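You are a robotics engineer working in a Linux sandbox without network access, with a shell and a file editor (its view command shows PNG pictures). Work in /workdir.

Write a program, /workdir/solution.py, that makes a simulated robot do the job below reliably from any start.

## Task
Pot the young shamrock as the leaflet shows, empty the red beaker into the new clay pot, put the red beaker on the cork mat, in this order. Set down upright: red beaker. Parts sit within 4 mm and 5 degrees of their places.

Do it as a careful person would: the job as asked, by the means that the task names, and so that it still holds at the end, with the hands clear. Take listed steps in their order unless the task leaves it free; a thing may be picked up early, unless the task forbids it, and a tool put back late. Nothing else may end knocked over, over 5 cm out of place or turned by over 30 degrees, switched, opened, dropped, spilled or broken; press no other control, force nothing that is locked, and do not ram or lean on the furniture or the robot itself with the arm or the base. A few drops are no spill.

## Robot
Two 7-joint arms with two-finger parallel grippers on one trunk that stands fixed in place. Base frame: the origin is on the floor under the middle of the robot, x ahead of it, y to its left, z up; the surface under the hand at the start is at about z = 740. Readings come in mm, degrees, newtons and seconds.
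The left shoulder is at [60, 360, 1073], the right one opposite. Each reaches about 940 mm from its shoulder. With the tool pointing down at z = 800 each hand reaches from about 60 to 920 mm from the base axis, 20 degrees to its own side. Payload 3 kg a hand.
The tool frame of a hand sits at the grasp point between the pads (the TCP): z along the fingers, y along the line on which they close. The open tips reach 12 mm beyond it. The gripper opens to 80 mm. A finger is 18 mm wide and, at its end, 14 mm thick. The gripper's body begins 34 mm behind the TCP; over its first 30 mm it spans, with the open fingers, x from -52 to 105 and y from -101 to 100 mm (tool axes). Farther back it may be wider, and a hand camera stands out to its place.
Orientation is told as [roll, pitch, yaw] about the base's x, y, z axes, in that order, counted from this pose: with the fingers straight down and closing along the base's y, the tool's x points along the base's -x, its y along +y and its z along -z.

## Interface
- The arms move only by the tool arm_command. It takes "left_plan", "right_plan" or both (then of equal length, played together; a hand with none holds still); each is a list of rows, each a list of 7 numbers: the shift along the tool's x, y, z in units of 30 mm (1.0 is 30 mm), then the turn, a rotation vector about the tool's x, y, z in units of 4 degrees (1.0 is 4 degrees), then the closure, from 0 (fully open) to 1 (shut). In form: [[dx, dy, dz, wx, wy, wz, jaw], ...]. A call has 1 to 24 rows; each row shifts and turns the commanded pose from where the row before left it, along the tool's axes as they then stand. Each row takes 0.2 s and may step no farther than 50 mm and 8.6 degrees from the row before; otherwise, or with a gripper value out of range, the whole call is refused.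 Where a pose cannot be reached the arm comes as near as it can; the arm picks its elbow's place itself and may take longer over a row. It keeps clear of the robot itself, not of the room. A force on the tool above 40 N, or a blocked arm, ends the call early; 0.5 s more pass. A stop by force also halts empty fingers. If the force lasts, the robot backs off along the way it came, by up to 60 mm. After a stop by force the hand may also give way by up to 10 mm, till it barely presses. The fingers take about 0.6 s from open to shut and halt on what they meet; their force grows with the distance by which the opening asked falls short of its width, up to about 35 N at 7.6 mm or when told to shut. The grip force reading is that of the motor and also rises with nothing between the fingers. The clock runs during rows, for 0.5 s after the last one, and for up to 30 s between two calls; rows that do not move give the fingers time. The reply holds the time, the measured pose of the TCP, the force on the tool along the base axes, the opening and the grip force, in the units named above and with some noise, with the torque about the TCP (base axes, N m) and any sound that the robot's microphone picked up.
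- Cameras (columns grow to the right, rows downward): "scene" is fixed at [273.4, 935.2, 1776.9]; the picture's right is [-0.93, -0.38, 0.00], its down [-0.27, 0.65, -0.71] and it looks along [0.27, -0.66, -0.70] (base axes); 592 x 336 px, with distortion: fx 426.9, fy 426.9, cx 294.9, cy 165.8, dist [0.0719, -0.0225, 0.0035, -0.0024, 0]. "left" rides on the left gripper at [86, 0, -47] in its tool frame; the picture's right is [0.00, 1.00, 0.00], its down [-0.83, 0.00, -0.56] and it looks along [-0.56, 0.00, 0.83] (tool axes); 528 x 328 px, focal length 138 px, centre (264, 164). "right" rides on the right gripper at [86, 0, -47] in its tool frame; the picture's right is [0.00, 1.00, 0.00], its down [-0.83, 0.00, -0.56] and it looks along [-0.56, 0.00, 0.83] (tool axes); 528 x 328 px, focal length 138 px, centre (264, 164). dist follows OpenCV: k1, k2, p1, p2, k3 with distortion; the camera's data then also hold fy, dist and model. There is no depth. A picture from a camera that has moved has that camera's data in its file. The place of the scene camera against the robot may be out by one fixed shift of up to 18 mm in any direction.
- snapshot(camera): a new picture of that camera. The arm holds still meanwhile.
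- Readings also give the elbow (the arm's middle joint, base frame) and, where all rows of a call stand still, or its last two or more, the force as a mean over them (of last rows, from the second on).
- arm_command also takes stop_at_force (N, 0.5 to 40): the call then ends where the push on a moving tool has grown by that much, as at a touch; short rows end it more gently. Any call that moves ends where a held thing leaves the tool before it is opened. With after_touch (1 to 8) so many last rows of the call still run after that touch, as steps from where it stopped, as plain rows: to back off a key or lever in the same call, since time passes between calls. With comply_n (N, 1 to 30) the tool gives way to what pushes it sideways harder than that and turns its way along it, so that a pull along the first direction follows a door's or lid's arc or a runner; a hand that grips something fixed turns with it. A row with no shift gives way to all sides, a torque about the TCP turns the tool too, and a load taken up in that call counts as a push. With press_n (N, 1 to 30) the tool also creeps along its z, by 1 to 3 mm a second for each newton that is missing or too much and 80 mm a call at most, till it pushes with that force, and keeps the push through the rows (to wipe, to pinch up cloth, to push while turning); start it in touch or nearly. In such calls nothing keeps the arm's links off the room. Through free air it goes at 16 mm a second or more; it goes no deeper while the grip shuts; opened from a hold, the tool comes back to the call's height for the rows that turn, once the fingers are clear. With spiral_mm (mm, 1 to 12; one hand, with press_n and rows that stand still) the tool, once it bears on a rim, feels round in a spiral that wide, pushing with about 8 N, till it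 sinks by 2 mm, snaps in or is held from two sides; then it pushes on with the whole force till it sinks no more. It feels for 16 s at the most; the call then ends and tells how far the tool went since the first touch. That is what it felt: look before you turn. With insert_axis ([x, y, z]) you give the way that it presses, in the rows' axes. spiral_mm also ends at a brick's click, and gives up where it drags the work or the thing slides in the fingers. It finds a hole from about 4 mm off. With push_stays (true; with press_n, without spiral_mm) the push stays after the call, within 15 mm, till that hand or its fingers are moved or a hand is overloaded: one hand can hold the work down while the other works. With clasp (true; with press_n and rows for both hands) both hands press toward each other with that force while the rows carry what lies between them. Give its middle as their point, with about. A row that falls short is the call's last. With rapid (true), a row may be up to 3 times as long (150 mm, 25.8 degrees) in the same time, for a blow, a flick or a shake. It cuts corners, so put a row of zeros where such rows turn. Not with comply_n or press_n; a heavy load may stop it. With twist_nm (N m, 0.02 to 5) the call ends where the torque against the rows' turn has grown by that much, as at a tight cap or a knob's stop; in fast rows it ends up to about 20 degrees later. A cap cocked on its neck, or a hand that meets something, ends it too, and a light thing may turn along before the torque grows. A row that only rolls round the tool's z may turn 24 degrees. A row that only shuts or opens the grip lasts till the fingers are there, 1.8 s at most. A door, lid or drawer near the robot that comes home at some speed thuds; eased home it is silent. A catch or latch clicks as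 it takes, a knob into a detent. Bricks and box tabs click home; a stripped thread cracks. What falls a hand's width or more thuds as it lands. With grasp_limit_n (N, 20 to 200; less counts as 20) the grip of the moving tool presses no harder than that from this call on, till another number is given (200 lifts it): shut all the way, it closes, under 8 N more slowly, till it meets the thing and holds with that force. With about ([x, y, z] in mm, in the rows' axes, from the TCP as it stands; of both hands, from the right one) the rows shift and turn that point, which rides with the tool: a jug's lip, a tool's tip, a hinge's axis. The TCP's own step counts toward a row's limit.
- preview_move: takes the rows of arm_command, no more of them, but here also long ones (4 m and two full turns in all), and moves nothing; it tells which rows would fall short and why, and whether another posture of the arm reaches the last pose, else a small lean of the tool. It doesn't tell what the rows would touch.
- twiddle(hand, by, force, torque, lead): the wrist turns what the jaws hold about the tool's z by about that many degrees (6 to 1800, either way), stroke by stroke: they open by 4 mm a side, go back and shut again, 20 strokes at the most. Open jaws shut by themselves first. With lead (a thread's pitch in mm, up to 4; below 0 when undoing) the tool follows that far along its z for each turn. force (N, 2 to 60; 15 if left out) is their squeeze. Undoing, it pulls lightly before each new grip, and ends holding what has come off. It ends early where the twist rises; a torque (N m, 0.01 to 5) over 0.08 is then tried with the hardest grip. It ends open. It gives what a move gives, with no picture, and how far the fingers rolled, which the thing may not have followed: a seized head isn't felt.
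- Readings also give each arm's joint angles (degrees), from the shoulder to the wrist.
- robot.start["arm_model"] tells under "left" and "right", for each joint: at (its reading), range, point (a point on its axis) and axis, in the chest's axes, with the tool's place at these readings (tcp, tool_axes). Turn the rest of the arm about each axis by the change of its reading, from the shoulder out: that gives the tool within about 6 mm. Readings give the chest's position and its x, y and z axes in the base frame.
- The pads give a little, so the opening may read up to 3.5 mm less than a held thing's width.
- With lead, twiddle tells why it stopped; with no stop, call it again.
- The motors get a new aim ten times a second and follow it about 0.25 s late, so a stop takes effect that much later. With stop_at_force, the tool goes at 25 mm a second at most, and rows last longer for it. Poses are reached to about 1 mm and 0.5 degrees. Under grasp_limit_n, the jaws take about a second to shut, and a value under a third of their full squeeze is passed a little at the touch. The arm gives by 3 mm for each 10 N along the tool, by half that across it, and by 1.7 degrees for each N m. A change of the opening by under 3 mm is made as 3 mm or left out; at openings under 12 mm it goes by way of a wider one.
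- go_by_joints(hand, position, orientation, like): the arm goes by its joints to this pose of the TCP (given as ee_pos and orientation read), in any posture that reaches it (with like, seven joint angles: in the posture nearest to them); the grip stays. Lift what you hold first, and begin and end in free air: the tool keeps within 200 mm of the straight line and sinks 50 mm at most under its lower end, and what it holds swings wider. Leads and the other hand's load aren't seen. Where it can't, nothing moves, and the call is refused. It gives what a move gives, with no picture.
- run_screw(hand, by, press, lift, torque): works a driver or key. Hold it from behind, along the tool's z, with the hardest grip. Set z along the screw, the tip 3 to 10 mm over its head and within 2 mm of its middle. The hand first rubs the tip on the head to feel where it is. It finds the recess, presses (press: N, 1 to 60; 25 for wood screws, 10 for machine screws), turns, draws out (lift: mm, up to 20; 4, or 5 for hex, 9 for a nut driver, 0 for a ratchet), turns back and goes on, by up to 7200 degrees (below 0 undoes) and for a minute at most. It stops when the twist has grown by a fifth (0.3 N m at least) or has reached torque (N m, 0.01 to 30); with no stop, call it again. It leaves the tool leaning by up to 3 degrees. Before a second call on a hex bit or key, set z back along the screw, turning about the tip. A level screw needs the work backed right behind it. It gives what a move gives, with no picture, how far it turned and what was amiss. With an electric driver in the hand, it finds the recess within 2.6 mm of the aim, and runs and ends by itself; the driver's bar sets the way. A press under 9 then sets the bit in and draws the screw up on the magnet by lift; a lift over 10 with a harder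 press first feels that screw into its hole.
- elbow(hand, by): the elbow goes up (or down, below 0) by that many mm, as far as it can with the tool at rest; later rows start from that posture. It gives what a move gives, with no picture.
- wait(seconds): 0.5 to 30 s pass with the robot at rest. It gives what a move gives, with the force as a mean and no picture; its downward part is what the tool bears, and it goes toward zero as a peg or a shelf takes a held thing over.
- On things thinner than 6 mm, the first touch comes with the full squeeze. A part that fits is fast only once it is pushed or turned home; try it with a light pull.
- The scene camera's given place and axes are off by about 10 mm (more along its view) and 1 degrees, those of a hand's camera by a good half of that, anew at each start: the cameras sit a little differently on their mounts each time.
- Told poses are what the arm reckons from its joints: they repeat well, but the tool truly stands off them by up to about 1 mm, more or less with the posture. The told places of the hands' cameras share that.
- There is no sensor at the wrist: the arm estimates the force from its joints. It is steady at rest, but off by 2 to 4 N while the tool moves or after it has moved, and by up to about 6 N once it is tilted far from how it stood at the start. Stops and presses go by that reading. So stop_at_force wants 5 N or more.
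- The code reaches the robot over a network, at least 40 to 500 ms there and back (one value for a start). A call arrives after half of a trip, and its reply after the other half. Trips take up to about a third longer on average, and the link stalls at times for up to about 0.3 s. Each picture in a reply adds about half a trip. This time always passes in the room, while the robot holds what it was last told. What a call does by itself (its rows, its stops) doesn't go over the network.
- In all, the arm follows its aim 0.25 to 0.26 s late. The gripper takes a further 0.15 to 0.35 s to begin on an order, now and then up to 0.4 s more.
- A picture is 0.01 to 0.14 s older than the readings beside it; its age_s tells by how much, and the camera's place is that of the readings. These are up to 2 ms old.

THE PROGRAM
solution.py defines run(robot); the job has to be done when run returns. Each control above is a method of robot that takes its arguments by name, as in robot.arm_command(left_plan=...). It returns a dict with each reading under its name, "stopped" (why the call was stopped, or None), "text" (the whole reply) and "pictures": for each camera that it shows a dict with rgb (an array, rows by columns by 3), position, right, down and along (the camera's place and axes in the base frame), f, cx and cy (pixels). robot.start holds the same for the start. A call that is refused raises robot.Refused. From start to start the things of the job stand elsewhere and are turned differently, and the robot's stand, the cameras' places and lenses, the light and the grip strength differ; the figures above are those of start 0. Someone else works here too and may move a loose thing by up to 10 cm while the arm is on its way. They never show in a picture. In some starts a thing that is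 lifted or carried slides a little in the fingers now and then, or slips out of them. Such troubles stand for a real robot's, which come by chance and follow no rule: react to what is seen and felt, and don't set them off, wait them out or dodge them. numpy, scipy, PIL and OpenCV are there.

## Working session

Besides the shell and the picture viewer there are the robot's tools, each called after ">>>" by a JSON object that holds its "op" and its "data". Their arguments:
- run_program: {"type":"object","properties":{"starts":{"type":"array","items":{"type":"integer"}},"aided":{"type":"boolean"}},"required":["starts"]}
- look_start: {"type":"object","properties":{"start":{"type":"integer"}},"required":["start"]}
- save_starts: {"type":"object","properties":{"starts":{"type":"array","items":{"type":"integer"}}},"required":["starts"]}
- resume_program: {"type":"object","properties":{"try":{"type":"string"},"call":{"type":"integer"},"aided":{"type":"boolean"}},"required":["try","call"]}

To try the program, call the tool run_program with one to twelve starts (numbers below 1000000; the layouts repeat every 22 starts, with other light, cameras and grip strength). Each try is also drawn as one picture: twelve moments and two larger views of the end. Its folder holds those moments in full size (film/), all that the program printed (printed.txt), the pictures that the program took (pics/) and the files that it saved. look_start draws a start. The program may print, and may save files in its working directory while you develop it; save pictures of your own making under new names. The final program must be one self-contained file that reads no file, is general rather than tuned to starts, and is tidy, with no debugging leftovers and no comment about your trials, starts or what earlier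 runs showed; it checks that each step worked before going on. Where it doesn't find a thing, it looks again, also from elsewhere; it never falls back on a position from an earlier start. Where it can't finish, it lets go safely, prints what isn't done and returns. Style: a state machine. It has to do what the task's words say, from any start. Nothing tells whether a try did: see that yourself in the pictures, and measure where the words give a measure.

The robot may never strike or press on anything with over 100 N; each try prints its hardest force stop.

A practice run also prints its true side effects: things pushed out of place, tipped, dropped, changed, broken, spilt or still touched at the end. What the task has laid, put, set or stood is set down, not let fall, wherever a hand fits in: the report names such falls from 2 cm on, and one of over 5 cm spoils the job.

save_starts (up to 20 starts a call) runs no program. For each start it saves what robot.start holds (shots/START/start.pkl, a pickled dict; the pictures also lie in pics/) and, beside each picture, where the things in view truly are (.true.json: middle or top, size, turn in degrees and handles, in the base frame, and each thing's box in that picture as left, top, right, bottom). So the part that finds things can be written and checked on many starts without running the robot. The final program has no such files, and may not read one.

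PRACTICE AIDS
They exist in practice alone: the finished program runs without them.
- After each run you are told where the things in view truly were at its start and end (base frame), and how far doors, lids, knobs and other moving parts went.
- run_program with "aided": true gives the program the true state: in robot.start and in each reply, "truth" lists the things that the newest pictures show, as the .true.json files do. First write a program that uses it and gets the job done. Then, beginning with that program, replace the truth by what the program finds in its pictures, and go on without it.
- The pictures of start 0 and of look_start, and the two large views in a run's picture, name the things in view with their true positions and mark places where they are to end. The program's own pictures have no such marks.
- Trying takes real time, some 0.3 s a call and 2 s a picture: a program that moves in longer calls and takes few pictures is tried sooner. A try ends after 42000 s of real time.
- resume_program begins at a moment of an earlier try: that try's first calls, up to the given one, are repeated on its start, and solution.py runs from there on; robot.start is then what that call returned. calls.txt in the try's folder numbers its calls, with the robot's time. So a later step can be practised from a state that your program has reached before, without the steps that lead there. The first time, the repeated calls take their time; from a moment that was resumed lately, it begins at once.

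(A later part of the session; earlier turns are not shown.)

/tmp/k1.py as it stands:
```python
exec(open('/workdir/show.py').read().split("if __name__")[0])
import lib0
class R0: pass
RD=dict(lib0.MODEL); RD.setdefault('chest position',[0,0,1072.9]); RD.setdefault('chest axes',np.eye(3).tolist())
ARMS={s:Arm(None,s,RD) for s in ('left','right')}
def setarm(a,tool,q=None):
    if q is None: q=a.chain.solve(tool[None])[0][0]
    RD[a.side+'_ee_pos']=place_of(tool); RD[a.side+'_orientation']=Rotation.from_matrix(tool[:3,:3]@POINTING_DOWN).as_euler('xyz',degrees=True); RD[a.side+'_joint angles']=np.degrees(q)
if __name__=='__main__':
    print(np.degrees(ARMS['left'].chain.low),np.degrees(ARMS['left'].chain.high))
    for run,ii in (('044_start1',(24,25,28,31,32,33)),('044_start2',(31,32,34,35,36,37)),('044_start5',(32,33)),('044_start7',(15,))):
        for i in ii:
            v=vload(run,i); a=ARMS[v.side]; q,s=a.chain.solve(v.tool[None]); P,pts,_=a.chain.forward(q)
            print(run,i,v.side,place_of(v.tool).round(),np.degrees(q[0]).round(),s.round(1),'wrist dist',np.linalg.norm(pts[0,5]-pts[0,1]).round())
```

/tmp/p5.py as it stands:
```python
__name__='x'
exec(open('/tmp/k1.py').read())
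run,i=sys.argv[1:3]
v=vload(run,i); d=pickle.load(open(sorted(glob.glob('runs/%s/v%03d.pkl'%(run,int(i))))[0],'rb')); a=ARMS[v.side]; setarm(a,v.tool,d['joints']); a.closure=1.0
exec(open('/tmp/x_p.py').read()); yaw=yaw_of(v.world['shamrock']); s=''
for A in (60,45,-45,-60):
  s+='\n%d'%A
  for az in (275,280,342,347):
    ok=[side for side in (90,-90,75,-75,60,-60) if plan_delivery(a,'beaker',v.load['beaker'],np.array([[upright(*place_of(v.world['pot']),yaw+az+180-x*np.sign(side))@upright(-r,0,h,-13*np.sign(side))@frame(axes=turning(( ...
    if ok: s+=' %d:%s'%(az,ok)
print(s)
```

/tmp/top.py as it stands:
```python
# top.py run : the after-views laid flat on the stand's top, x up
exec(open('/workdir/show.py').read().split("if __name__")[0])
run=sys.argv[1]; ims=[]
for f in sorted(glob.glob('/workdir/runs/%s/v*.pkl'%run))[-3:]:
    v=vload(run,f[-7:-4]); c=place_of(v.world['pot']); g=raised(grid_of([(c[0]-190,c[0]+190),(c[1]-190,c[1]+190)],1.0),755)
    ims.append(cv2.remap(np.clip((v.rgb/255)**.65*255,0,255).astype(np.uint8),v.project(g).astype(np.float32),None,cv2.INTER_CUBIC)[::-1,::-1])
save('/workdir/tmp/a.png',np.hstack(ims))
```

>>> {"op": "resume_program", "data": {"try": "052_start8", "call": 346}}

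```text
start 8: the program ran to its end; ended at 578 s after 18 calls; force stops 0; side effects: rp beaker is still touched; picture: runs/067_start8/film.png
truly, at the start (base frame, mm): wooden pot stand middle [644.0, -73.0, 750.0], turned -92.0 degrees; yellow name label middle [609.0, -264.0, 769.0], turned -98.0 degrees; glazed saucer middle [855.0, 298.0, 753.0], turned -52.0 degrees; new clay pot middle [633.0, 181.0, 783.0], turned 176.0 degrees; drainage disc middle [805.0, 76.0, 746.0], turned 131.0 degrees; coir disc middle [857.0, -25.0, 747.0], turned -115.0 degrees; young shamrock middle [901.0, -130.0, 763.0], turned -116.0 degrees; red beaker middle [705.0, -257.0, 810.0], turned -72.0 degrees; cork mat top [732.0, -480.0, 745.0], turned -73.0 degrees; little label block middle [609.0, -264.0, 750.0], turned -98.0 degrees
truly, at the end (base frame, mm): wooden pot stand middle [644.0, -73.0, 750.0], turned -92.0 degrees; yellow name label middle [556.0, -71.0, 769.0], turned -92.0 degrees; glazed saucer middle [659.0, -74.0, 759.0], turned -111.0 degrees; new clay pot middle [657.0, -70.0, 795.0], turned 173.0 degrees; young shamrock middle [658.0, -69.0, 807.0], turned 42.0 degrees; red beaker middle [562.0, -262.0, 931.0], turned -29.0 degrees; cork mat top [732.0, -480.0, 745.0], turned -73.0 degrees; little label block middle [609.0, -264.0, 750.0], turned -98.0 degrees; third young leaf tuft middle [635.0, -80.0, 882.0], turned to 0.0 degrees (shut -45.0, open 60.0); second young leaf tuft middle [640.0, -49.0, 878.0], turned to -0.6 degrees (shut -45.0, open 60.0); fourth young leaf tuft middle [661.0, -95.0, 879.0], turned to -0.1 degrees (shut -45.0, open 60.0); first young leaf tuft middle [674.0, -45.0, 874.0], turned to -0.6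 degrees (shut -45.0, open 60.0); fifth young leaf tuft middle [684.0, -75.0, 878.0], turned to -0.5 degrees (shut -45.0, open 60.0); cork mat middle [732.0, -480.0, 743.0], turned -73.0 degrees
truly, parts that move: fifth young leaf tuft turns from -45 (shut) to 60 (open) degrees: -0.5 at the start, -0.8 to -0.5 on the way, -0.5 at the end; fourth young leaf tuft turns from -45 (shut) to 60 (open) degrees: -0.1 at the start, -0.1 to -0.1 on the way, -0.1 at the end; third young leaf tuft turns from -45 (shut) to 60 (open) degrees: 0 at the start, 0 to 0 on the way, 0 at the end; first young leaf tuft turns from -45 (shut) to 60 (open) degrees: -0.6 at the start, -0.7 to -0.6 on the way, -0.6 at the end; second young leaf tuft turns from -45 (shut) to 60 (open) degrees: -0.6 at the start, -0.6 to -0.6 on the way, -0.6 at the end
```

```bash
cd /workdir && python3 /tmp/top.py 067_start8; cat >> /tmp/x_p.py <<'E'
def low(r=62,a=60,dz=0,z=(93,95,98,103,111,125),w=(111,124),L=None):
    L=a if L is None else L
    return [(0,104,250,-L),(30,94,226,-L),(60,76,168,-(L+a)/2),(80,r+2,122,-a)]+[(t,r,np.interp(t,(100,112,118,124,130,143),z)+dz,np.interp(t,w,(-a,0))) for t in np.arange(100,143,2.5)]
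E
sed -i 's/low(a=A)/low(a=A,L=60 if A>0 else 0)/' /tmp/p5.py; python3 /tmp/p5.py 052_start8 118
```

```text
60 342:[-60] 347:[-60]
45 342:[-60] 347:[-60]
-45
-60
```

View /workdir/tmp/a.png

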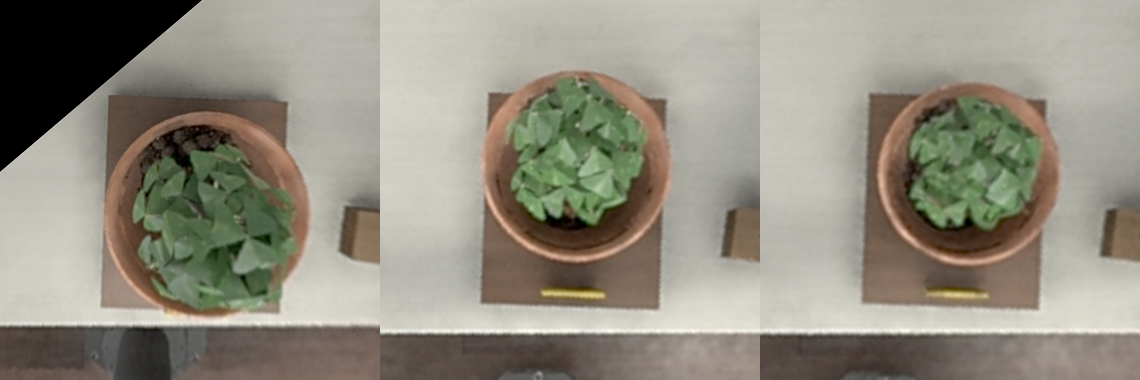

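```bash
cd /workdir; ls; wc -l src/*; cat src/00_head.py src/10_shapes.py
```

```text
__pycache__
build.sh
bundle.py
carve.py
carve2.py
debug_tail.py
ed.py
ev.py
kin.py
lg.py
lg.sh
lib0.py
measure.py
mkresume.py
pics
runs
search.py
shots
show.py
showlog.py
showlog2.py
solution.py
src
start0
tmp
tools.py
xl.sh
xp.sh
xr.sh
  108 src/00_head.py
  134 src/10_shapes.py
  179 src/20_arm.py
  348 src/30_eyes.py
  309 src/40_planner.py
  434 src/50_job.py
 1512 total
"""Pot the young shamrock as the leaflet shows, pour the soil in, and put the beaker on the cork mat.

The job is a state machine (class Job). It rests on a model of the things on the table (World), on the hand
cameras that keep this model up to date (Eyes), on a planner that picks grips and paths in it (Planner), and on
the two arms (Arm). Lengths are in mm and angles in degrees, joint angles in radians. A pose is a 4 x 4 matrix in
the base frame; the pose of a thing is that of the middle of its foot.
"""
from collections import Counter, namedtuple
from itertools import product

import cv2
import numpy as np
from scipy.ndimage import map_coordinates, maximum_filter1d
from scipy.spatial.transform import Rotation

# ---------------------------------------------------------------------------------------------------- geometry

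TABLE = 740.0
UP = np.array([0.0, 0.0, 1.0])
POINTING_DOWN = np.diag([-1.0, 1.0, -1.0])


def heading(azimuth):
    """The level unit vector at this azimuth."""
    return np.array([np.cos(np.radians(azimuth)), np.sin(np.radians(azimuth)), 0.0])


def bearing(vector):
    """The azimuth of a vector."""
    return np.degrees(np.arctan2(vector[1], vector[0]))


def wrapped(angle):
    return (angle + 180.0) % 360.0 - 180.0


def frame(position=(0.0, 0.0, 0.0), axes=np.eye(3)):
    pose = np.eye(4)
    pose[:3, :3], pose[:3, 3] = axes, position
    return pose


def turning(vector):
    """The rotation matrix of a rotation vector."""
    return Rotation.from_rotvec(np.radians(vector)).as_matrix()


def upright(x=0.0, y=0.0, z=0.0, yaw=0.0):
    return frame((x, y, z), turning(UP * yaw))


def shifted(pose, offset):
    return frame(offset) @ pose


def backed(pose, distance):
    """A tool pose, drawn back along the fingers."""
    return pose @ frame((0.0, 0.0, -distance))


def inverse(pose):
    return np.linalg.inv(pose)


def place_of(pose):
    return pose[..., :3, 3]


def yaw_of(pose):
    return bearing(pose[:3, 0])


def tilt_of(pose):
    return np.degrees(np.arccos(np.clip(pose[2, 2], -1.0, 1.0)))


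def apply(pose, points):
    """Points given in a frame, or in each of a stack of frames, as seen from outside."""
    return points @ np.swapaxes(pose[..., :3, :3], -1, -2) + pose[..., None, :3, 3]


def turn_between(first, second):
    """The rotation vector that leads from one pose to another, in the axes of the first."""
    return np.degrees(Rotation.from_matrix(first[:3, :3].T @ second[:3, :3]).as_rotvec())


def apart(first, second):
    """The distance and the angle between two poses."""
    return np.linalg.norm(place_of(first) - place_of(second)), np.linalg.norm(turn_between(first, second))


def blend(first, second, share):
    return frame(place_of(first) + share * (place_of(second) - place_of(first)),
                 first[:3, :3] @ turning(share * turn_between(first, second)))


def leaning(azimuth, lean, camera_up=False):
    """Tool axes with the fingers leaning from straight down toward an azimuth; the jaws close level."""
    ahead, angle = heading(azimuth), np.radians(lean)
    along = np.sin(angle) * ahead - np.cos(angle) * UP
    camera = (np.cos(angle) * ahead + np.sin(angle) * UP) * (1 if camera_up else -1)
    return np.column_stack([camera, np.cross(along, camera), along])


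def unit(vectors):
    return vectors / np.maximum(np.linalg.norm(vectors, axis=-1, keepdims=True), 1e-9)


# ------------------------------------------------------------------------------------------------------ things

def ring(radius, z, count=64):
    angles = np.linspace(0, 2 * np.pi, count, endpoint=False)
    return np.column_stack([radius * np.cos(angles), radius * np.sin(angles), np.full(count, float(z))])


def corners(box):
    """The corners of a box that is given by its spans along x, y and z."""
    return np.array(list(product(*box)), float)


def lattice(box, spacing):
    """Points all over the faces of a box."""
    points = np.array(list(product(*(np.linspace(a, b, int(np.ceil(abs(b - a) / spacing)) + 1) for a, b in box))))
    return points[np.isclose(points[:, :, None], np.array(box)).any(axis=(1, 2))]


class Turned:
    """A round solid, given by its half section (radius, z); each hull lists the circles of a convex part of it."""
    SCALE, SIZE, FLOOR = 2, 400, 200

    def __init__(self, section, *hulls):
        section = np.array(section, float)
        solid = np.zeros((self.SIZE * self.SCALE,) * 2, np.uint8)
        cv2.fillPoly(solid, [np.rint((section + (0, self.FLOOR)) * self.SCALE).astype(np.int32)], 1)
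        outside, inside = (cv2.distanceTransform(m, cv2.DIST_L2, cv2.DIST_MASK_PRECISE) for m in (1 - solid, solid))
        self.field = (outside - inside) / self.SCALE
        self.hulls = [np.vstack([ring(*circle) for circle in hull]) for hull in hulls or [section]]
        self.skin = np.vstack([ring(r, z, int(r / 2) + 1) for r, z in section])
        self.radius, self.height = section.max(axis=0)

    def distance(self, points):
        cells = np.stack([points[..., 2] + self.FLOOR, np.hypot(points[..., 0], points[..., 1])]) * self.SCALE
        rows, columns = np.clip(np.rint(cells).astype(int), 0, len(self.field) - 1)
        return self.field[rows, columns]


class Boxes:
    """A solid made of boxes, which may all lean by one angle about x."""

    def __init__(self, *boxes, lean=0.0):
        self.boxes, self.axes = np.array(boxes, float), turning((lean, 0.0, 0.0))
        self.hulls = [lattice(box, 14) @ self.axes.T for box in boxes]
        self.skin = np.vstack(self.hulls)
        self.radius, self.height = np.hypot(*self.skin.T[:2]).max(), self.skin[:, 2].max()

    def distance(self, points):
        beyond = np.abs((points @ self.axes)[..., None, :] - self.boxes.mean(axis=2)) - np.ptp(self.boxes, axis=2) / 2
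        return (np.linalg.norm(np.maximum(beyond, 0), axis=-1) + np.minimum(beyond.max(axis=-1), 0)).min(axis=-1)


class Stand(Boxes):
    """A box with a round recess."""

    def distance(self, points):
        recess = np.maximum(np.linalg.norm((points - RECESS)[..., :2], axis=-1) - 67.5, 6 - points[..., 2])
        return np.maximum(super().distance(points), -recess)


SHAPES = {
    "stand": Stand(((-87.7, 87.7), (-103.7, 103.7), (0, 20.2))),
    "saucer": Turned([(0, 0), (64.2, 0), (71.55, 26.2), (65.8, 26.2), (54.7, 4.5), (0, 4.5)]),
    "pot": Turned([(0, 0), (47, 0), (56, 34), (66, 68.6), (69, 68.6), (70.7, 85.4), (64.5, 85.4), (42.2, 7), (0, 7)],
                  [(47, 0), (66, 68.6)], [(69, 68.6), (70.7, 85.4)]),
    "drainage disc": Turned([(0, 0), (27.7, 0), (27.7, 11), (0, 11)]),
    "coir disc": Turned([(0, 0), (27.7, 0), (27.7, 12), (0, 12)]),
    "shamrock": Turned([(0, 0), (22, 0), (27.5, 46), (48, 62), (48, 80), (42, 90), (29, 110), (16, 121), (0, 128)],
                       [(22.4, 0), (24.1, 5), (26.3, 18), (27.2, 32), (27.2, 40), (24.7, 46)]),
    "label": Boxes(((-27.7, 27.7), (-2, 2), (14, 43.4)), ((-7, 7), (-2, 2), (0, 14))),
    "block": Boxes(((-34, 34), (-25, 25), (0, 21))),
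    "beaker": Turned([(0, 0), (25.8, 0), (26.7, 35), (27.6, 70), (28.5, 105), (29.4, 139.7), (27, 139.7), (23, 4), (0, 4)]),
    "mat": Boxes(((-54.8, 54.8), (-54.8, 54.8), (0, 5))),
    "leaflet": Boxes(((-210, 210), (0, 4), (0, 297)), lean=-27.0),
}

SLOT = np.array([0.0, -87.5, 21.0])
RECESS = np.array([0.0, 16.0, 0.0])
SEATS = {name: frame(RECESS + UP * height) for name, height in
         {"saucer": 6.0, "pot": 11.5, "drainage disc": 19.0, "coir disc": 31.0, "shamrock": 44.0}.items()}
SEATS["label"] = frame(SLOT - UP * 14)

# The gripper in its tool frame: housing, connector, camera and the camera's stalk.
PALM = [((-20, 20), (-100, 100), (-60, -34)), ((-28, 28), (-102, 102), (-155, -60)),
        ((-52, -28), (-16, 16), (-80, -44)), ((72, 114), (-16, 16), (-82, -50)), ((28, 72), (-5, 5), (-98, -72))]
PALM_POINTS = np.vstack([lattice(box, 11 if box[2][1] > -55 else 22) for box in PALM])
LENS, GAZE = np.array([86.0, 0.0, -47.0]), np.array([-0.5633, 0.0, 0.8262])


def fingers(opening):
    """The boxes of both fingers in the tool frame."""
    sections = ((9, 14, (0, 12)), (10, 17, (-8, 0)), (10.5, 22, (-17, -8)), (10.5, 25, (-34, -17)))
    return [((-width, width), sorted((side * opening / 2, side * (opening / 2 + thickness))), span)
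            for side in (1, -1) for width, thickness, span in sections]


def gripper_points(opening):
    return np.vstack([PALM_POINTS] + [lattice(box, 9) for box in fingers(opening)])


class World(dict):
    """The poses of the things, by name."""

    def without(self, *names):
        return World({name: pose for name, pose in self.items() if name not in names})

    def moved(self, name, pose):
        return World({**self, name: pose})

    def distance(self, points, limit=60.0, table=True):
        """How far the points are from the nearest thing or the table, up to a limit."""
        flat = points.reshape(-1, 3)
        nearest = np.minimum(flat[:, 2] - TABLE, limit) if table else np.full(len(flat), limit)
        for name, pose in self.items():
            shape = SHAPES[name]
            offset, span = flat - place_of(pose), shape.radius + limit + shape.height * np.hypot(*pose[:2, 2])
            near = (offset[:, 0] ** 2 + offset[:, 1] ** 2 < span ** 2) & (offset[:, 2] < shape.height + span)
            nearest[near] = np.minimum(nearest[near], shape.distance(offset[near] @ pose[:3, :3]))
        return nearest.reshape(points.shape[:-1])

    def clearance(self, poses, points, limit=25.0, table=True):
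        """For each pose, the gap that is left round the points that ride with it."""
        return np.concatenate([self.distance(apply(poses[k:k + 200], points), limit, table).min(axis=1)
                               for k in range(0, len(poses), 200)])

    def settled(self, name, pose):
        """Where a thing comes to stand if it sinks straight down from a pose."""
        heights = np.append(np.arange(pose[2, 3] + 3, TABLE, -0.5), TABLE)
        sunk = np.array([upright(*place_of(pose)[:2], z, yaw_of(pose)) for z in heights])
        foot = SHAPES[name].skin[SHAPES[name].skin[:, 2] < 1] / 2
        blocked = self.without(name).clearance(sunk, foot, table=False) < 0
        return sunk[np.append(blocked[1:], True).argmax()]
```

```bash
cd /workdir; cat src/20_arm.py src/30_eyes.py
```

```text
# -------------------------------------------------------------------------------------------------------- arms

# Balls that fill the forearm: their offsets from the wrist, sideways and toward the elbow, and their radii.
FOREARM = ((-8, 0, 55), (35, 0, 56), (72, 0, 57), (85, 60, 46), (80, 120, 44), (50, 180, 55), (0, 220, 62), (0, 300, 65))


class Chain:
    """The kinematics of one arm, for many postures at once."""

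    def __init__(self, model, chest, chest_axes):
        axes, origin = np.array(chest_axes, float).T, np.array(chest, float)
        self.at = np.radians(model["at"])
        self.low, self.high = np.radians(model["range"]).T
        self.points = np.array(model["point"]) @ axes.T + origin
        self.axes = unit(np.array(model["axis"]) @ axes.T)
        self.tool = frame(axes @ model["tcp"] + origin, axes @ np.array(model["tool_axes"]).T)
        self.cross = np.array([np.cross(np.eye(3), axis) for axis in self.axes])
        self.shoulder = self.points[0]

    def forward(self, joints):
        """The tool's poses, and a point on each joint's axis with its direction."""
        count = len(joints)
        turned, moved = np.tile(np.eye(3), (count, 1, 1)), np.zeros((count, 3))
        points, axes = np.empty((count, 7, 3)), np.empty((count, 7, 3))
        for j, cross in enumerate(self.cross):
            points[:, j], axes[:, j] = turned @ self.points[j] + moved, turned @ self.axes[j]
            angle = (joints[:, j] - self.at[j])[:, None, None]
            turned = turned @ (np.eye(3) + np.sin(angle) * cross + (1 - np.cos(angle)) * (cross @ cross))
            moved = points[:, j] - turned @ self.points[j]
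        poses = np.tile(np.eye(4), (count, 1, 1))
        poses[:, :3, :3], poses[:, :3, 3] = turned, moved
        return poses @ self.tool, points, axes

    def converge(self, joints, goals, rounds):
        """Postures near the given ones that reach the goals with the elbow up, and whether they do."""
        joints = joints.copy()
        for left in range(rounds, -1, -1):
            poses, points, axes = self.forward(joints)
            twist = Rotation.from_matrix(goals[..., :3, :3] @ np.swapaxes(poses[:, :3, :3], 1, 2)).as_rotvec()
            error = np.hstack([(place_of(goals) - place_of(poses)) / 300, twist])
            size = np.linalg.norm(error, axis=1)
            if not left:
                return joints, size < 0.004
            error *= np.minimum(1.0, 0.4 / np.maximum(size, 1e-9))[:, None]
            effect = np.concatenate([np.cross(axes, place_of(poses)[:, None] - points) / 300, axes], axis=2)
            drift = np.zeros_like(joints)
            drift[:, 2] = -0.2 * joints[:, 2] * (left > 2)
            error -= np.einsum("nj,njk->nk", drift, effect)
            normal = np.swapaxes(effect, 1, 2) @ effect + 1e-3 * np.eye(6)
            joints += drift + (effect @ np.linalg.solve(normal, error[..., None]))[..., 0]
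            joints[:, :6] = np.clip(joints[:, :6], self.low[:6], self.high[:6])

    def strain(self, joints, caution):
        """How awkward postures are; infinite next to a joint's stop, a stretched elbow or a straight wrist."""
        room = np.degrees(np.minimum(joints - self.low, self.high - joints))
        room[:, 3] = np.minimum(room[:, 3], np.degrees(joints[:, 3]) - 32)
        room[:, 5] = np.minimum(room[:, 5], np.degrees(joints[:, 5]) - 8)
        return np.where(room.min(axis=1) > 7 * caution, ((14 / np.maximum(room, 1.0)) ** 2).sum(axis=1), np.inf)

    def solve(self, goals, caution=1.0):
        """The easiest posture for each goal, and its strain."""
        wrists = np.radians([0.0, 100.0, -100.0])
        goals = np.repeat(goals, len(wrists), axis=0)
        reach = place_of(backed(goals, 200)) - self.shoulder
        seeds = np.tile(np.radians([0.0, 20.0, 0.0, 95.0, 0.0, 85.0, 0.0]), (len(goals), 1))
        seeds[:, 0] = np.arctan2(reach[:, 1], reach[:, 0]) * self.axes[0, 2]
        seeds[:, 4] = np.resize(wrists, len(goals))
        poses, _, axes = self.forward(seeds)
        roll = np.swapaxes(poses[:, :3, :3], 1, 2) @ goals[:, :3, :3]
        sense = np.sum(axes[:, 6] * poses[:, :3, 2], axis=1)
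        seeds[:, 6] = sense * np.arctan2(roll[:, 1, 0] - roll[:, 0, 1], roll[:, 0, 0] + roll[:, 1, 1])
        joints, reached = self.converge(seeds, goals, 24)
        joints[:, 6] = (joints[:, 6] - self.low[6]) % (2 * np.pi) + self.low[6]
        strain = np.where(reached, self.strain(joints, caution), np.inf).reshape(-1, len(wrists))
        best = strain.argmin(axis=1)
        each = np.arange(len(best))
        return joints.reshape(-1, len(wrists), 7)[each, best], strain[each, best]

    def clearance(self, joints, world):
        """The gap that wrist and forearm leave in each posture; the forearm joins the wrist from one side."""
        poses, points, axes = self.forward(joints)
        elbow, wrist, aside = points[:, 3], points[:, 5], axes[:, 5]
        back = axes[:, 4] * np.sign(np.sum(axes[:, 4] * (elbow - wrist), axis=1, keepdims=True))
        balls = [(place_of(backed(poses, depth)), radius) for depth, radius in ((150, 48), (207, 56), (245, 50))]
        balls += [(wrist + out * aside + up * back, radius) for out, up, radius in FOREARM]
        centres, radii = zip(*balls, (elbow, 65))
        return (world.distance(np.stack(centres, axis=1), 90.0) - radii).min(axis=1)

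    def trace(self, joints, poses, caution):
        """The postures on a way through these poses, and the worst strain on it."""
        postures, joints = [], joints[None]
        for pose in poses:
            joints, reached = self.converge(joints, pose, 7)
            if not reached[0]:
                return None, np.inf
            postures.append(joints[0])
        postures = np.array(postures)
        return postures, self.strain(postures, caution).max()


class Arm:
    """One arm with its gripper. Both arms share one dict that holds the newest readings."""

    def __init__(self, robot, side, readings):
        self.robot, self.side, self.readings = robot, side, readings
        self.chain = Chain(readings["arm_model"][side], readings["chest position"], readings["chest axes"])
        self.outward = np.sign(self.chain.shoulder[1])
        self.closure, self.slipped = 0.0, False

    def read(self, name):
        return self.readings[self.side + "_" + name]

    @property
    def pose(self):
        axes = Rotation.from_euler("xyz", self.read("orientation"), degrees=True).as_matrix() @ POINTING_DOWN
        return frame(self.read("ee_pos"), axes)

    @property
    def joints(self):
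        return np.radians(self.read("joint angles"))

    @property
    def opening(self):
        return self.read("opening")

    @property
    def caution(self):
        """The share of its margins that a plan keeps: with a thing already in hand, a tighter way will do."""
        return 0.3 if self.closure == 1 else 1.0

    def command(self, rows, **options):
        self.readings.update(self.robot.arm_command(**{self.side + "_plan": rows}, **options))
        self.slipped |= "left the tool" in str(self.readings["stopped"])

    def follow(self, poses, step=30.0, turn=6.0, linger=1e-3, shake=0.0, **options):
        """Move through the poses, easing in and out. True if the tool got there.

        A row goes at most a step and a turn, and each leg lingers for at least so many rows. The tool may shake to
        and fro along its x on the way.
        """
        track = [self.pose] + list(poses)
        efforts = [max(*np.divide(apart(a, b), (step, turn)), linger) for a, b in zip(track, track[1:])]
        marks = np.concatenate([[0.0], np.cumsum(efforts)])
        calls = int(np.ceil(marks[-1] / 22))
        count = int(np.ceil(marks[-1] / calls + 1.6))
        pace = np.minimum(1.0, np.minimum(np.arange(1, count + 1), np.arange(count, 0, -1)) / 2.5)
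        for call in range(calls):
            rows, last = [], self.pose
            for row, mark in enumerate((call + np.cumsum(pace) / pace.sum()) * marks[-1] / calls, 1):
                leg = min(np.searchsorted(marks, mark), len(efforts)) - 1
                pose = blend(track[leg], track[leg + 1], (mark - marks[leg]) / efforts[leg])
                pose = pose @ frame((shake * (-1) ** row * (row < count), 0.0, 0.0))
                shift = last[:3, :3].T @ (place_of(pose) - place_of(last))
                rows.append([*(shift / 30).tolist(), *(turn_between(last, pose) / 4).tolist(), self.closure])
                last = pose
            self.command(rows, **options)
            distance, angle = apart(self.pose, last)
            if self.readings["stopped"] or distance > 5 or angle > 3:
                return False
        return True

    def swing(self, pose, joints):
        """Go by the joints to a pose, in the posture nearest to the given one. True if the tool got there."""
        angles = Rotation.from_matrix(pose[:3, :3] @ POINTING_DOWN).as_euler("xyz", degrees=True)
        try:
            self.readings.update(self.robot.go_by_joints(hand=self.side, position=place_of(pose).tolist(),
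                                                         orientation=angles.tolist(),
                                                         like=np.degrees(joints).tolist()))
        except self.robot.Refused:
            return False
        distance, angle = apart(self.pose, pose)
        return distance < 8 and angle < 4

    def set_jaws(self, opening, **options):
        self.closure = float(np.clip(1 - opening / 80, 0.0, 1.0))
        self.command([[0.0] * 6 + [self.closure]], **options)
        self.slipped = False


# ------------------------------------------------------------------------------------------------------ vision

# Spans of hue, saturation and brightness, all from logarithms of the colour against that of the table top.
ANY = (-999.0, 999.0)
COLOURS = {
    "stand": ((20, 42), (0.17, 0.45), (-2.2, -0.35)),
    "saucer": ((174, 200), (0.17, 9.0), ANY),
    "pot": ((21, 37), (0.38, 9.0), ANY),
    "drainage disc": ((28, 80), (0.027, 0.13), (-1.3, 9.0)),
    "pale": ((10, 90), (-1.0, 0.4), (-1.3, 9.0)),
    "coir disc": ((39, 52), (0.42, 0.85), ANY),
    "shamrock": (ANY, (-1.0, 0.25), (-9.0, -0.7)),
    "leaves": ((108, 150), (0.2, 9.0), ANY),
    "label": ((71, 92), (0.45, 9.0), ANY),
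    "block": ((38, 57), (0.18, 0.46), (-2.0, -0.38)),
    "beaker": ((0, 19), (0.36, 9.0), ANY),
    "mat": ((50, 63), (0.29, 0.5), (-0.8, 0.3)),
    "leaflet": (ANY, (-1.0, 0.3), (-0.3, 9.0)),
}

# What tells the inside of an outline from the outside, where that is not just the thing's colour against white.
TONES = {"drainage disc": {"drainage disc": 1, "pale": 1}, "shamrock": {"shamrock": 1, "leaves": 1, "leaflet": -0.5}}

# How each thing is searched for: the colour and height of slices through it, and the turns to try.
SEARCHES = {
    "saucer": ([("saucer", 25)], [0]),
    "pot": ([("pot", 10), ("pot", 45), ("pot", 84)], [0]),
    "beaker": ([("beaker", 10), ("beaker", 70), ("beaker", 135)], [0]),
    "stand": ([("stand", 20)], range(0, 180, 5)),
    "mat": ([("mat", 5)], range(0, 90, 5)),
    "shamrock": ([("shamrock", 8), ("leaves", 80), ("leaves", 100)], [0]),
    "label": ([("label", 22), ("label", 40)], range(-180, 0, 8)),
    "leaflet": ([("leaflet", 130), ("leaflet", 180), ("leaflet", 230)], range(-114, -65, 3)),
    "coir disc": ([("coir disc", 12)], [0]),
}
TABLE_REGION = ((500.0, 1130.0), (-660.0, 660.0))
LEAFLET_REGION = ((840.0, 1200.0), (-660.0, 660.0))

# How far a fit may shift and turn a pose along and about its own axes.
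RESTING = (20.0, 20.0, 0.0, 0.0, 0.0, 10.0)
NUDGED = (3.0, 3.0, 0.0, 0.0, 0.0, 1.0)
MOUNTED = (4.0, 4.0, 8.0, 0.6, 0.6, 0.6)

# How many pixels from an outline its edges are looked for, round by round.
NEAR, FAR = (6, 4, 2, 1.5), (14, 9, 6, 4, 2, 1.5)

# The radius of the shamrock's leaves as seen from straight above, all the way round from its x axis.
FOLIAGE = (44.4, 44.8, 47.8, 50.5, 46.5, 38.8, 41.4, 46.0, 45.5, 47.9, 50.1, 47.5, 43.4, 39.4, 41.7, 42.0, 43.2, 44.2,
           46.5, 43.8, 39.9, 41.7, 42.4, 43.8, 46.6, 47.7, 44.9, 37.7, 37.9, 42.5, 43.0, 44.0, 45.8, 50.0, 42.9, 41.6)
FOLIAGE_HEIGHT, FOLIAGE_EYE = 80.0, 240.0
HOLES = np.vstack([ring(0, 0, 1), ring(16, 0, 6)])

# A measured pose, the share of what was looked at that bears it out, and how many points of it were in sight.
Fit = namedtuple("Fit", "pose support count")
SURE, GONE, FEW = 0.55, 0.3, 40
NEAREST = 30.0


class Camera:
    """What has been learnt about a hand camera: its true seat on the mount, and the colour it gives the table."""

    def __init__(self):
        self.mount, self.white = np.eye(4), None


class View:
    """One picture of a hand camera."""

    def __init__(self, picture, camera, tool, opening, load=None):
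        self.rgb, self.camera, self.tool, self.opening = picture["rgb"].astype(np.float32), camera, tool, opening
        self.load = load or World()
        self.told = frame(apply(tool, LENS[None])[0], np.column_stack([picture[k] for k in ("right", "down", "along")]))
        self.focal, self.centre = picture["f"], np.array([picture["cx"], picture["cy"]]) - 0.5
        self.maps = {}

    @property
    def eye(self):
        return place_of(self.told @ self.camera.mount)

    def project(self, points, mount=None):
        """The pixels of points; those behind the camera land far outside of the picture."""
        pose = self.told @ (self.camera.mount if mount is None else mount)
        local = (points - place_of(pose)) @ pose[:3, :3]
        return np.clip(local[..., :2] / np.maximum(local[..., 2:], 1e-3) * self.focal + self.centre, -2e4, 2e4)

    def likeness(self, colour, softness=1.0):
        """How much each pixel looks like a colour, from 0 to 1."""
        if (colour, softness) not in self.maps:
            rgb = cv2.GaussianBlur(self.rgb, (0, 0), 0.6) / self.camera.white
            red, green, blue = np.moveaxis(np.log(rgb + 0.02), -1, 0)
            hue = (np.degrees(np.arctan2(green - blue, red - green)) + 90) % 360 - 90
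            features = hue, np.hypot(green - blue, red - green), np.log(rgb.mean(axis=-1) + 0.02)
            result = np.ones_like(hue)
            for feature, (low, high), soft in zip(features, COLOURS[colour], (5.0, 0.008 + 0.12 * features[1], 0.2)):
                result *= np.clip(0.5 + np.minimum(feature - low, high - feature) / (soft * softness), 0.0, 1.0)
            self.maps[colour, softness] = result.astype(np.float32)
        return self.maps[colour, softness]

    def unhidden(self, margin, subject=None):
        """1 where the own gripper, grown by a margin, and its load, unless that is the subject, hide nothing."""
        mask = np.ones(self.rgb.shape[:2], np.float32)
        solids = [apply(self.tool, corners(np.array(box) + (-margin, margin)))
                  for box in fingers(self.opening) + [((-20, 20), (-100, 100), (-40, -34))]]
        solids += [apply(pose, SHAPES[name].skin) for name, pose in self.load.without(subject).items()]
        for solid in solids:
            cv2.fillConvexPoly(mask, cv2.convexHull(np.rint(self.project(solid)).astype(np.int32)), 0.0)
        return mask

    @staticmethod
    def sample(image, pixels):
        return map_coordinates(image, [pixels[..., 1], pixels[..., 0]], order=1)

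    def in_sight(self, points, world):
        """Whether no thing stands between each point and the camera."""
        lengths = np.minimum(np.arange(3.0, 300.0, 3.0), np.linalg.norm(self.eye - points, axis=1)[:, None])
        rays = points[:, None] + unit(self.eye - points)[:, None] * lengths[..., None]
        return world.distance(rays, 2.0, table=False).min(axis=1, initial=2.0) > 0.5

    def shown(self, points, world):
        """The pixels of those points that nothing hides."""
        pixels = self.project(points)
        return pixels[(self.sample(self.unhidden(2), pixels) > 0.99) & self.in_sight(points, world)]

    def outline(self, name, pose, world):
        """Points of a thing on its outline, as far as nothing hides them, with their pixels and outward normals."""
        unhidden = cv2.erode(self.unhidden(1.5, name), np.ones((3, 3)), borderValue=0)
        parts, polygons = [(np.zeros((0, 3)), np.zeros((0, 2)))], []
        for hull in SHAPES[name].hulls:
            hull = hull[apply(inverse(self.told) @ pose, hull)[:, 2] > NEAREST / 3]
            if len(hull) < 4:
                continue
            pixels = self.project(apply(pose, hull)).astype(np.float32)
            loop = cv2.convexHull(pixels, returnPoints=False)[:, 0]
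            loop = np.append(loop, loop[0])
            shares = np.linspace(0, 1, 32, endpoint=False)[:, None, None]
            points = (hull[loop[:-1]] * (1 - shares) + hull[loop[1:]] * shares).swapaxes(0, 1).reshape(-1, 3)
            steps = np.repeat(np.diff(pixels[loop], axis=0), len(shares), axis=0)
            track = self.project(apply(pose, points)).clip(0, unhidden.shape[::-1])
            walked = np.concatenate([[0.0], np.cumsum(np.linalg.norm(np.diff(track, axis=0), axis=1) + 1e-6)])
            marks = np.arange(0.5, walked[-1], max(1.5, walked[-1] / 250))
            points = np.column_stack([np.interp(marks, walked, axis) for axis in points.T])
            parts.append((points, unit(steps[np.searchsorted(walked, marks) - 1][:, ::-1] * (1, -1))))
            polygons.append(pixels[loop])
        points, normals = (np.vstack(column) for column in zip(*parts))
        placed = apply(pose, points)
        pixels = self.project(placed)
        free = np.minimum(*(self.sample(unhidden, pixels + side * normals) for side in (3, -3))) > 0.99
        free &= apply(inverse(self.told), placed)[:, 2] > NEAREST
        for polygon in polygons if len(polygons) > 1 else []:
            free &= np.array([cv2.pointPolygonTest(polygon, tuple(p), False) < 0 for p in pixels + normals], bool)
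        free[free] = self.in_sight(placed[free], world.without(name))
        return points[free], pixels[free], normals[free]

    def edges(self, colour, pixels, normals, reach):
        """How far along each normal the colour ends, and where such an edge was found."""
        steps = np.arange(-reach - 3, reach + 3.01, 0.25)
        line = pixels[:, None] + steps[:, None] * normals[:, None]
        rgb = np.stack([self.sample(self.rgb[..., c], line) for c in range(3)], axis=-1)
        rgb = 3 * rgb - 2 * self.camera.white * np.mean(rgb / self.camera.white, axis=-1, keepdims=True)
        tones = TONES.get(colour, {colour: 1, "leaflet": -0.5})
        inner = sum(share * self.likeness(tone, 6) for tone, share in tones.items())
        like = np.cumsum(self.sample(inner, line), axis=1)
        contrast = np.linalg.norm(rgb[:, 15:-9] - rgb[:, 9:-15], axis=-1)
        ending = (like[:, 9:-15] - like[:, :-24] - like[:, 24:] + like[:, 15:-9]) / 9
        peak = np.zeros(contrast.shape, bool)
        peak[:, 1:-1] = (contrast[:, 1:-1] >= contrast[:, :-2]) & (contrast[:, 1:-1] >= contrast[:, 2:])
        score = peak * (contrast > 4) * (ending > 0.05) * ending * contrast
        score *= 1 - 0.4 * (steps[12:-12] / reach) ** 2
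        best = score.argmax(axis=1).clip(1, score.shape[1] - 2)
        before, top, after = (np.take_along_axis(contrast, best[:, None] + k, axis=1)[:, 0] for k in (-1, 0, 1))
        fraction = np.clip(0.5 * (before - after) / np.minimum(before - 2 * top + after, -1e-6), -1, 1)
        return steps[best + 12] + 0.25 * fraction, score.max(axis=1, initial=0.0) > 0


def grid_of(region, cell):
    return np.stack(np.meshgrid(*(np.arange(low, high, cell) for low, high in region), indexing="ij"), axis=-1)


def raised(grid, z):
    return np.concatenate([grid, np.full(grid.shape[:-1] + (1,), float(z))], axis=-1)


def learn_white(views):
    """The table top is the commonest pale colour at the table's height."""
    points = raised(grid_of(((540, 900), (-500, 500)), 8), TABLE).reshape(-1, 3)
    samples = []
    for view in views:
        pixels = view.project(points)
        pixels = pixels[view.sample(view.unhidden(12), pixels) > 0.99]
        samples.append(np.column_stack([view.sample(view.rgb[..., c], pixels) for c in range(3)]))
    samples = np.vstack(samples)
    white = np.median(samples, axis=0)
    for _ in range(3):
        white = np.median(samples[np.ptp(np.log((samples + 2) / white), axis=1) < 0.08], axis=0)
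    return white


def search(name, views, world, region=TABLE_REGION, base=TABLE, margin=2.0):
    """The free place where slices through a thing best match its colours in the views, and how well they do."""
    slices, yaws = SEARCHES[name]
    shape, cell = SHAPES[name], 8.0 if name == "leaflet" else 3.0
    grid = grid_of(region, cell)
    half = int(shape.radius / cell) + 8
    local = grid_of([(-half * cell, (half + 0.5) * cell)] * 2, cell)
    scores = np.zeros((len(yaws),) + grid.shape[:2], np.float32)
    for colour, height in slices:
        points = raised(grid, base + height)
        total, weight = np.zeros(grid.shape[:2], np.float32), np.zeros(grid.shape[:2], np.float32)
        for view in views:
            pixels = view.project(points).astype(np.float32)
            trust = cv2.remap(view.unhidden(margin), pixels, None, cv2.INTER_LINEAR)
            trust *= (300 / np.linalg.norm(points - view.eye, axis=-1)) ** 2
            total += trust * cv2.remap(view.likeness(colour), pixels, None, cv2.INTER_LINEAR)
            weight += trust
        plan = total / (weight + 0.05)
        for score, yaw in zip(scores, yaws):
            section = raised(local, height) @ turning(UP * yaw)
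            solid = shape.distance(section) < cell * 0.6
            inside = cv2.fillConvexPoly(np.zeros(solid.shape, np.uint8), cv2.convexHull(
                cv2.findNonZero(solid.astype(np.uint8))), 1)
            gap = cv2.distanceTransform(1 - inside, cv2.DIST_L2, 3)
            around = (gap > 1.5) & (gap < 5)
            if name == "leaflet":
                # Only the ends of a board tell it from what lies before and behind it.
                around &= np.abs(section[..., 0]) > 215
                inside[np.abs(section[..., 0]) < 165] = 0
            kernel = inside / inside.sum() - 0.7 * around / around.sum()
            score += cv2.filter2D(plan, -1, kernel.astype(np.float32), borderType=cv2.BORDER_CONSTANT) / len(slices)
    scores[:, world.without(name, "mat", "block").distance(raised(grid, base + 10), 30.0, table=False) < 8] = 0
    turn, row, column = np.unravel_index(scores.argmax(), scores.shape)
    return upright(*grid[row, column], base, yaws[turn]), float(scores.max())


def fit(views, world, freedom, reaches=NEAR, cameras=(), about=None):
    """Fit the outlines of some things, and the mounts of some cameras, to the edges in the views.

    The freedom of each thing is told along and about its own axes, or those of the frame given as about.
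    """
    starts = {**{name: world[name] for name in freedom}, **{camera: camera.mount for camera in cameras}}
    spreads = {**freedom, **dict.fromkeys(cameras, MOUNTED)}
    unknowns = [(key, axis) for key in starts for axis in np.flatnonzero(spreads[key])]
    values = np.zeros(len(unknowns))

    def pose_at(key, values):
        change = np.zeros(6)
        for (owner, axis), value in zip(unknowns, values):
            if owner == key:
                change[axis] = value * spreads[key][axis]
        pivot = starts[key] if about is None else about
        return pivot @ frame(change[:3], turning(change[3:])) @ inverse(pivot) @ starts[key]

    def misses(group, values):
        view, name, points, targets, normals = group
        mount = pose_at(view.camera, values) if view.camera in cameras else None
        return np.sum((view.project(apply(pose_at(name, values), points), mount) - targets) * normals, axis=1)

    for reach in reaches:
        groups, counts = [], dict.fromkeys(freedom, 0)
        for view, name in product(views, freedom):
            points, pixels, normals = view.outline(name, pose_at(name, values), world)
            # From very near, a millimetre is more than a pixel and counts as the unit of error.
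            zoom = np.maximum(1.0, view.focal / np.linalg.norm(apply(pose_at(name, values), points) - view.eye, axis=1))
            offsets, found = view.edges(name, pixels, normals, reach * (np.median(zoom) if len(zoom) else 1.0))
            counts[name] += len(points)
            targets = pixels + offsets[:, None] * normals
            groups.append((view, name, points[found], targets[found], (normals / zoom[:, None])[found]))
        errors = np.concatenate([misses(group, values) for group in groups])
        slopes = np.column_stack([np.concatenate([
            (misses(group, values + 0.01 * nudge) - misses(group, values)) / 0.01
            if key in (group[1], group[0].camera) else np.zeros(len(group[2])) for group in groups])
            for (key, _), nudge in zip(unknowns, np.eye(len(unknowns)))])
        step = np.zeros(len(unknowns))
        for scale in reach * np.array([1.0, 0.5, 0.3, 0.2, 0.2]):
            weighted = slopes.T / (1 + ((errors + slopes @ step) / scale) ** 2)
            step = -np.linalg.solve(weighted @ slopes + 10 * np.eye(len(step)), weighted @ errors + 10 * values)
        values += step
        for camera in cameras:
            camera.mount = pose_at(camera, values)
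    close = dict.fromkeys(freedom, 0)
    for group in groups:
        close[group[1]] += int(np.sum(np.abs(misses(group, values)) < 0.9))
    return {name: Fit(pose_at(name, values), close[name] / max(counts[name], 1), counts[name]) for name in freedom}


def darkness(views, world, points):
    """How dark some points look in the views that show them, against the table; 0 if none does."""
    levels = np.concatenate([view.sample(view.rgb[..., 1], view.shown(points, world)) / view.camera.white[1]
                             for view in views])
    return 1 - np.median(levels) if len(levels) else 0.0


def fit_holes(views, region, base):
    """The drainage disc's pose from its seven holes: its colour is too like that of the table."""
    grid, patch = grid_of(region, 1.0), raised(grid_of([(-19, 20)] * 2, 1.0), 0)
    fits = []
    for view in views:
        pixels = view.project(raised(grid, base + SHAPES["drainage disc"].height)).astype(np.float32)
        plan = np.log(cv2.remap(view.rgb[..., 1], pixels, None, cv2.INTER_LINEAR) + 5)
        spread = np.sqrt(np.abs(cv2.blur(plan ** 2, (39, 39)) - cv2.blur(plan, (39, 39)) ** 2) + 1e-4)
        for yaw in range(0, 60, 6):
            holes = np.exp(-np.sum((patch[..., None, :] - apply(upright(yaw=yaw), HOLES)) ** 2, axis=-1) / 7).sum(-1)
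            match = cv2.filter2D(plan, -1, (holes.mean() - holes) / (holes.std() * holes.size)) / spread
            place = np.average(grid.reshape(-1, 2), axis=0, weights=np.exp(40 * (match - match.max())).ravel())
            fits.append(Fit(upright(*place, base), float(match.max()), match.size))
    return max(fits, key=lambda each: each.support)


def fit_foliage(view, pose):
    """The shamrock's pose from the outline of its leaves in a view from above."""
    known = np.fft.rfft(FOLIAGE)[:len(FOLIAGE) // 2] * 2 / len(FOLIAGE)
    circles = np.array([ring(radius, FOLIAGE_HEIGHT, 180) for radius in np.arange(28.25, 58.0, 0.5)])
    # This measure of green is blind to both the grey of the table and the red of the pot.
    green = view.rgb / view.camera.white @ (-0.31, 1.0, -0.69) * cv2.dilate(view.likeness("leaves"), np.ones((5, 5)))
    place = place_of(pose)
    for _ in range(6):
        rays = view.sample(green, view.project(circles + place))
        covered = np.clip((rays / max(np.median(rays[:16]), 0.03) - 0.2) / 0.3, 0.0, 1.0)
        outline = 28 + 0.5 * np.maximum.accumulate(covered[::-1]).sum(axis=0)
        seen = np.fft.rfft(outline)[:len(known)] * 2 / len(outline)
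        matches = np.fft.irfft(np.concatenate([[0, 0], (seen * known.conj())[2:]]), 360) * 180
        yaw = matches.argmax()
        offset = seen[1] - known[1] * np.exp(-1j * np.radians(yaw))
        place = place + (offset.real, -offset.imag, 0.0)
    likeness = matches.max() / (np.linalg.norm(seen[2:]) * np.linalg.norm(known[2:]) + 1e-6)
    return Fit(upright(*place, yaw), likeness ** 2 * (abs(seen[0] - known[0]) < 10), len(outline))


def surroundings(pose, span):
    return [(centre - span, centre + span) for centre in place_of(pose)[:2]]


def fit_leaves(view, world):
    """How much green there is where the shamrock's leaves are thought to be."""
    pose = world["shamrock"]
    heart = view.shown(apply(pose, np.vstack([ring(30, 90, 30), ring(20, 105, 30)])), world.without("shamrock"))
    green = cv2.dilate(view.likeness("leaves"), np.ones((5, 5)))
    return Fit(pose, view.sample(green, heart).sum() / max(len(heart), 1), len(heart))


def measure(name, view, world, freedom=NUDGED, about=None):
    """The pose of a thing near the place where it is thought to be."""
    if name == "drainage disc" and name not in view.load:
        return fit_holes([view], surroundings(world[name], 30), world[name][2, 3])
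    fits = [fit([view], world, {name: freedom}, reaches, about=about)[name]
            for reaches in ([NEAR] if freedom is NUDGED else [NEAR, FAR])]
    return max(fits, key=lambda each: each.support)
```

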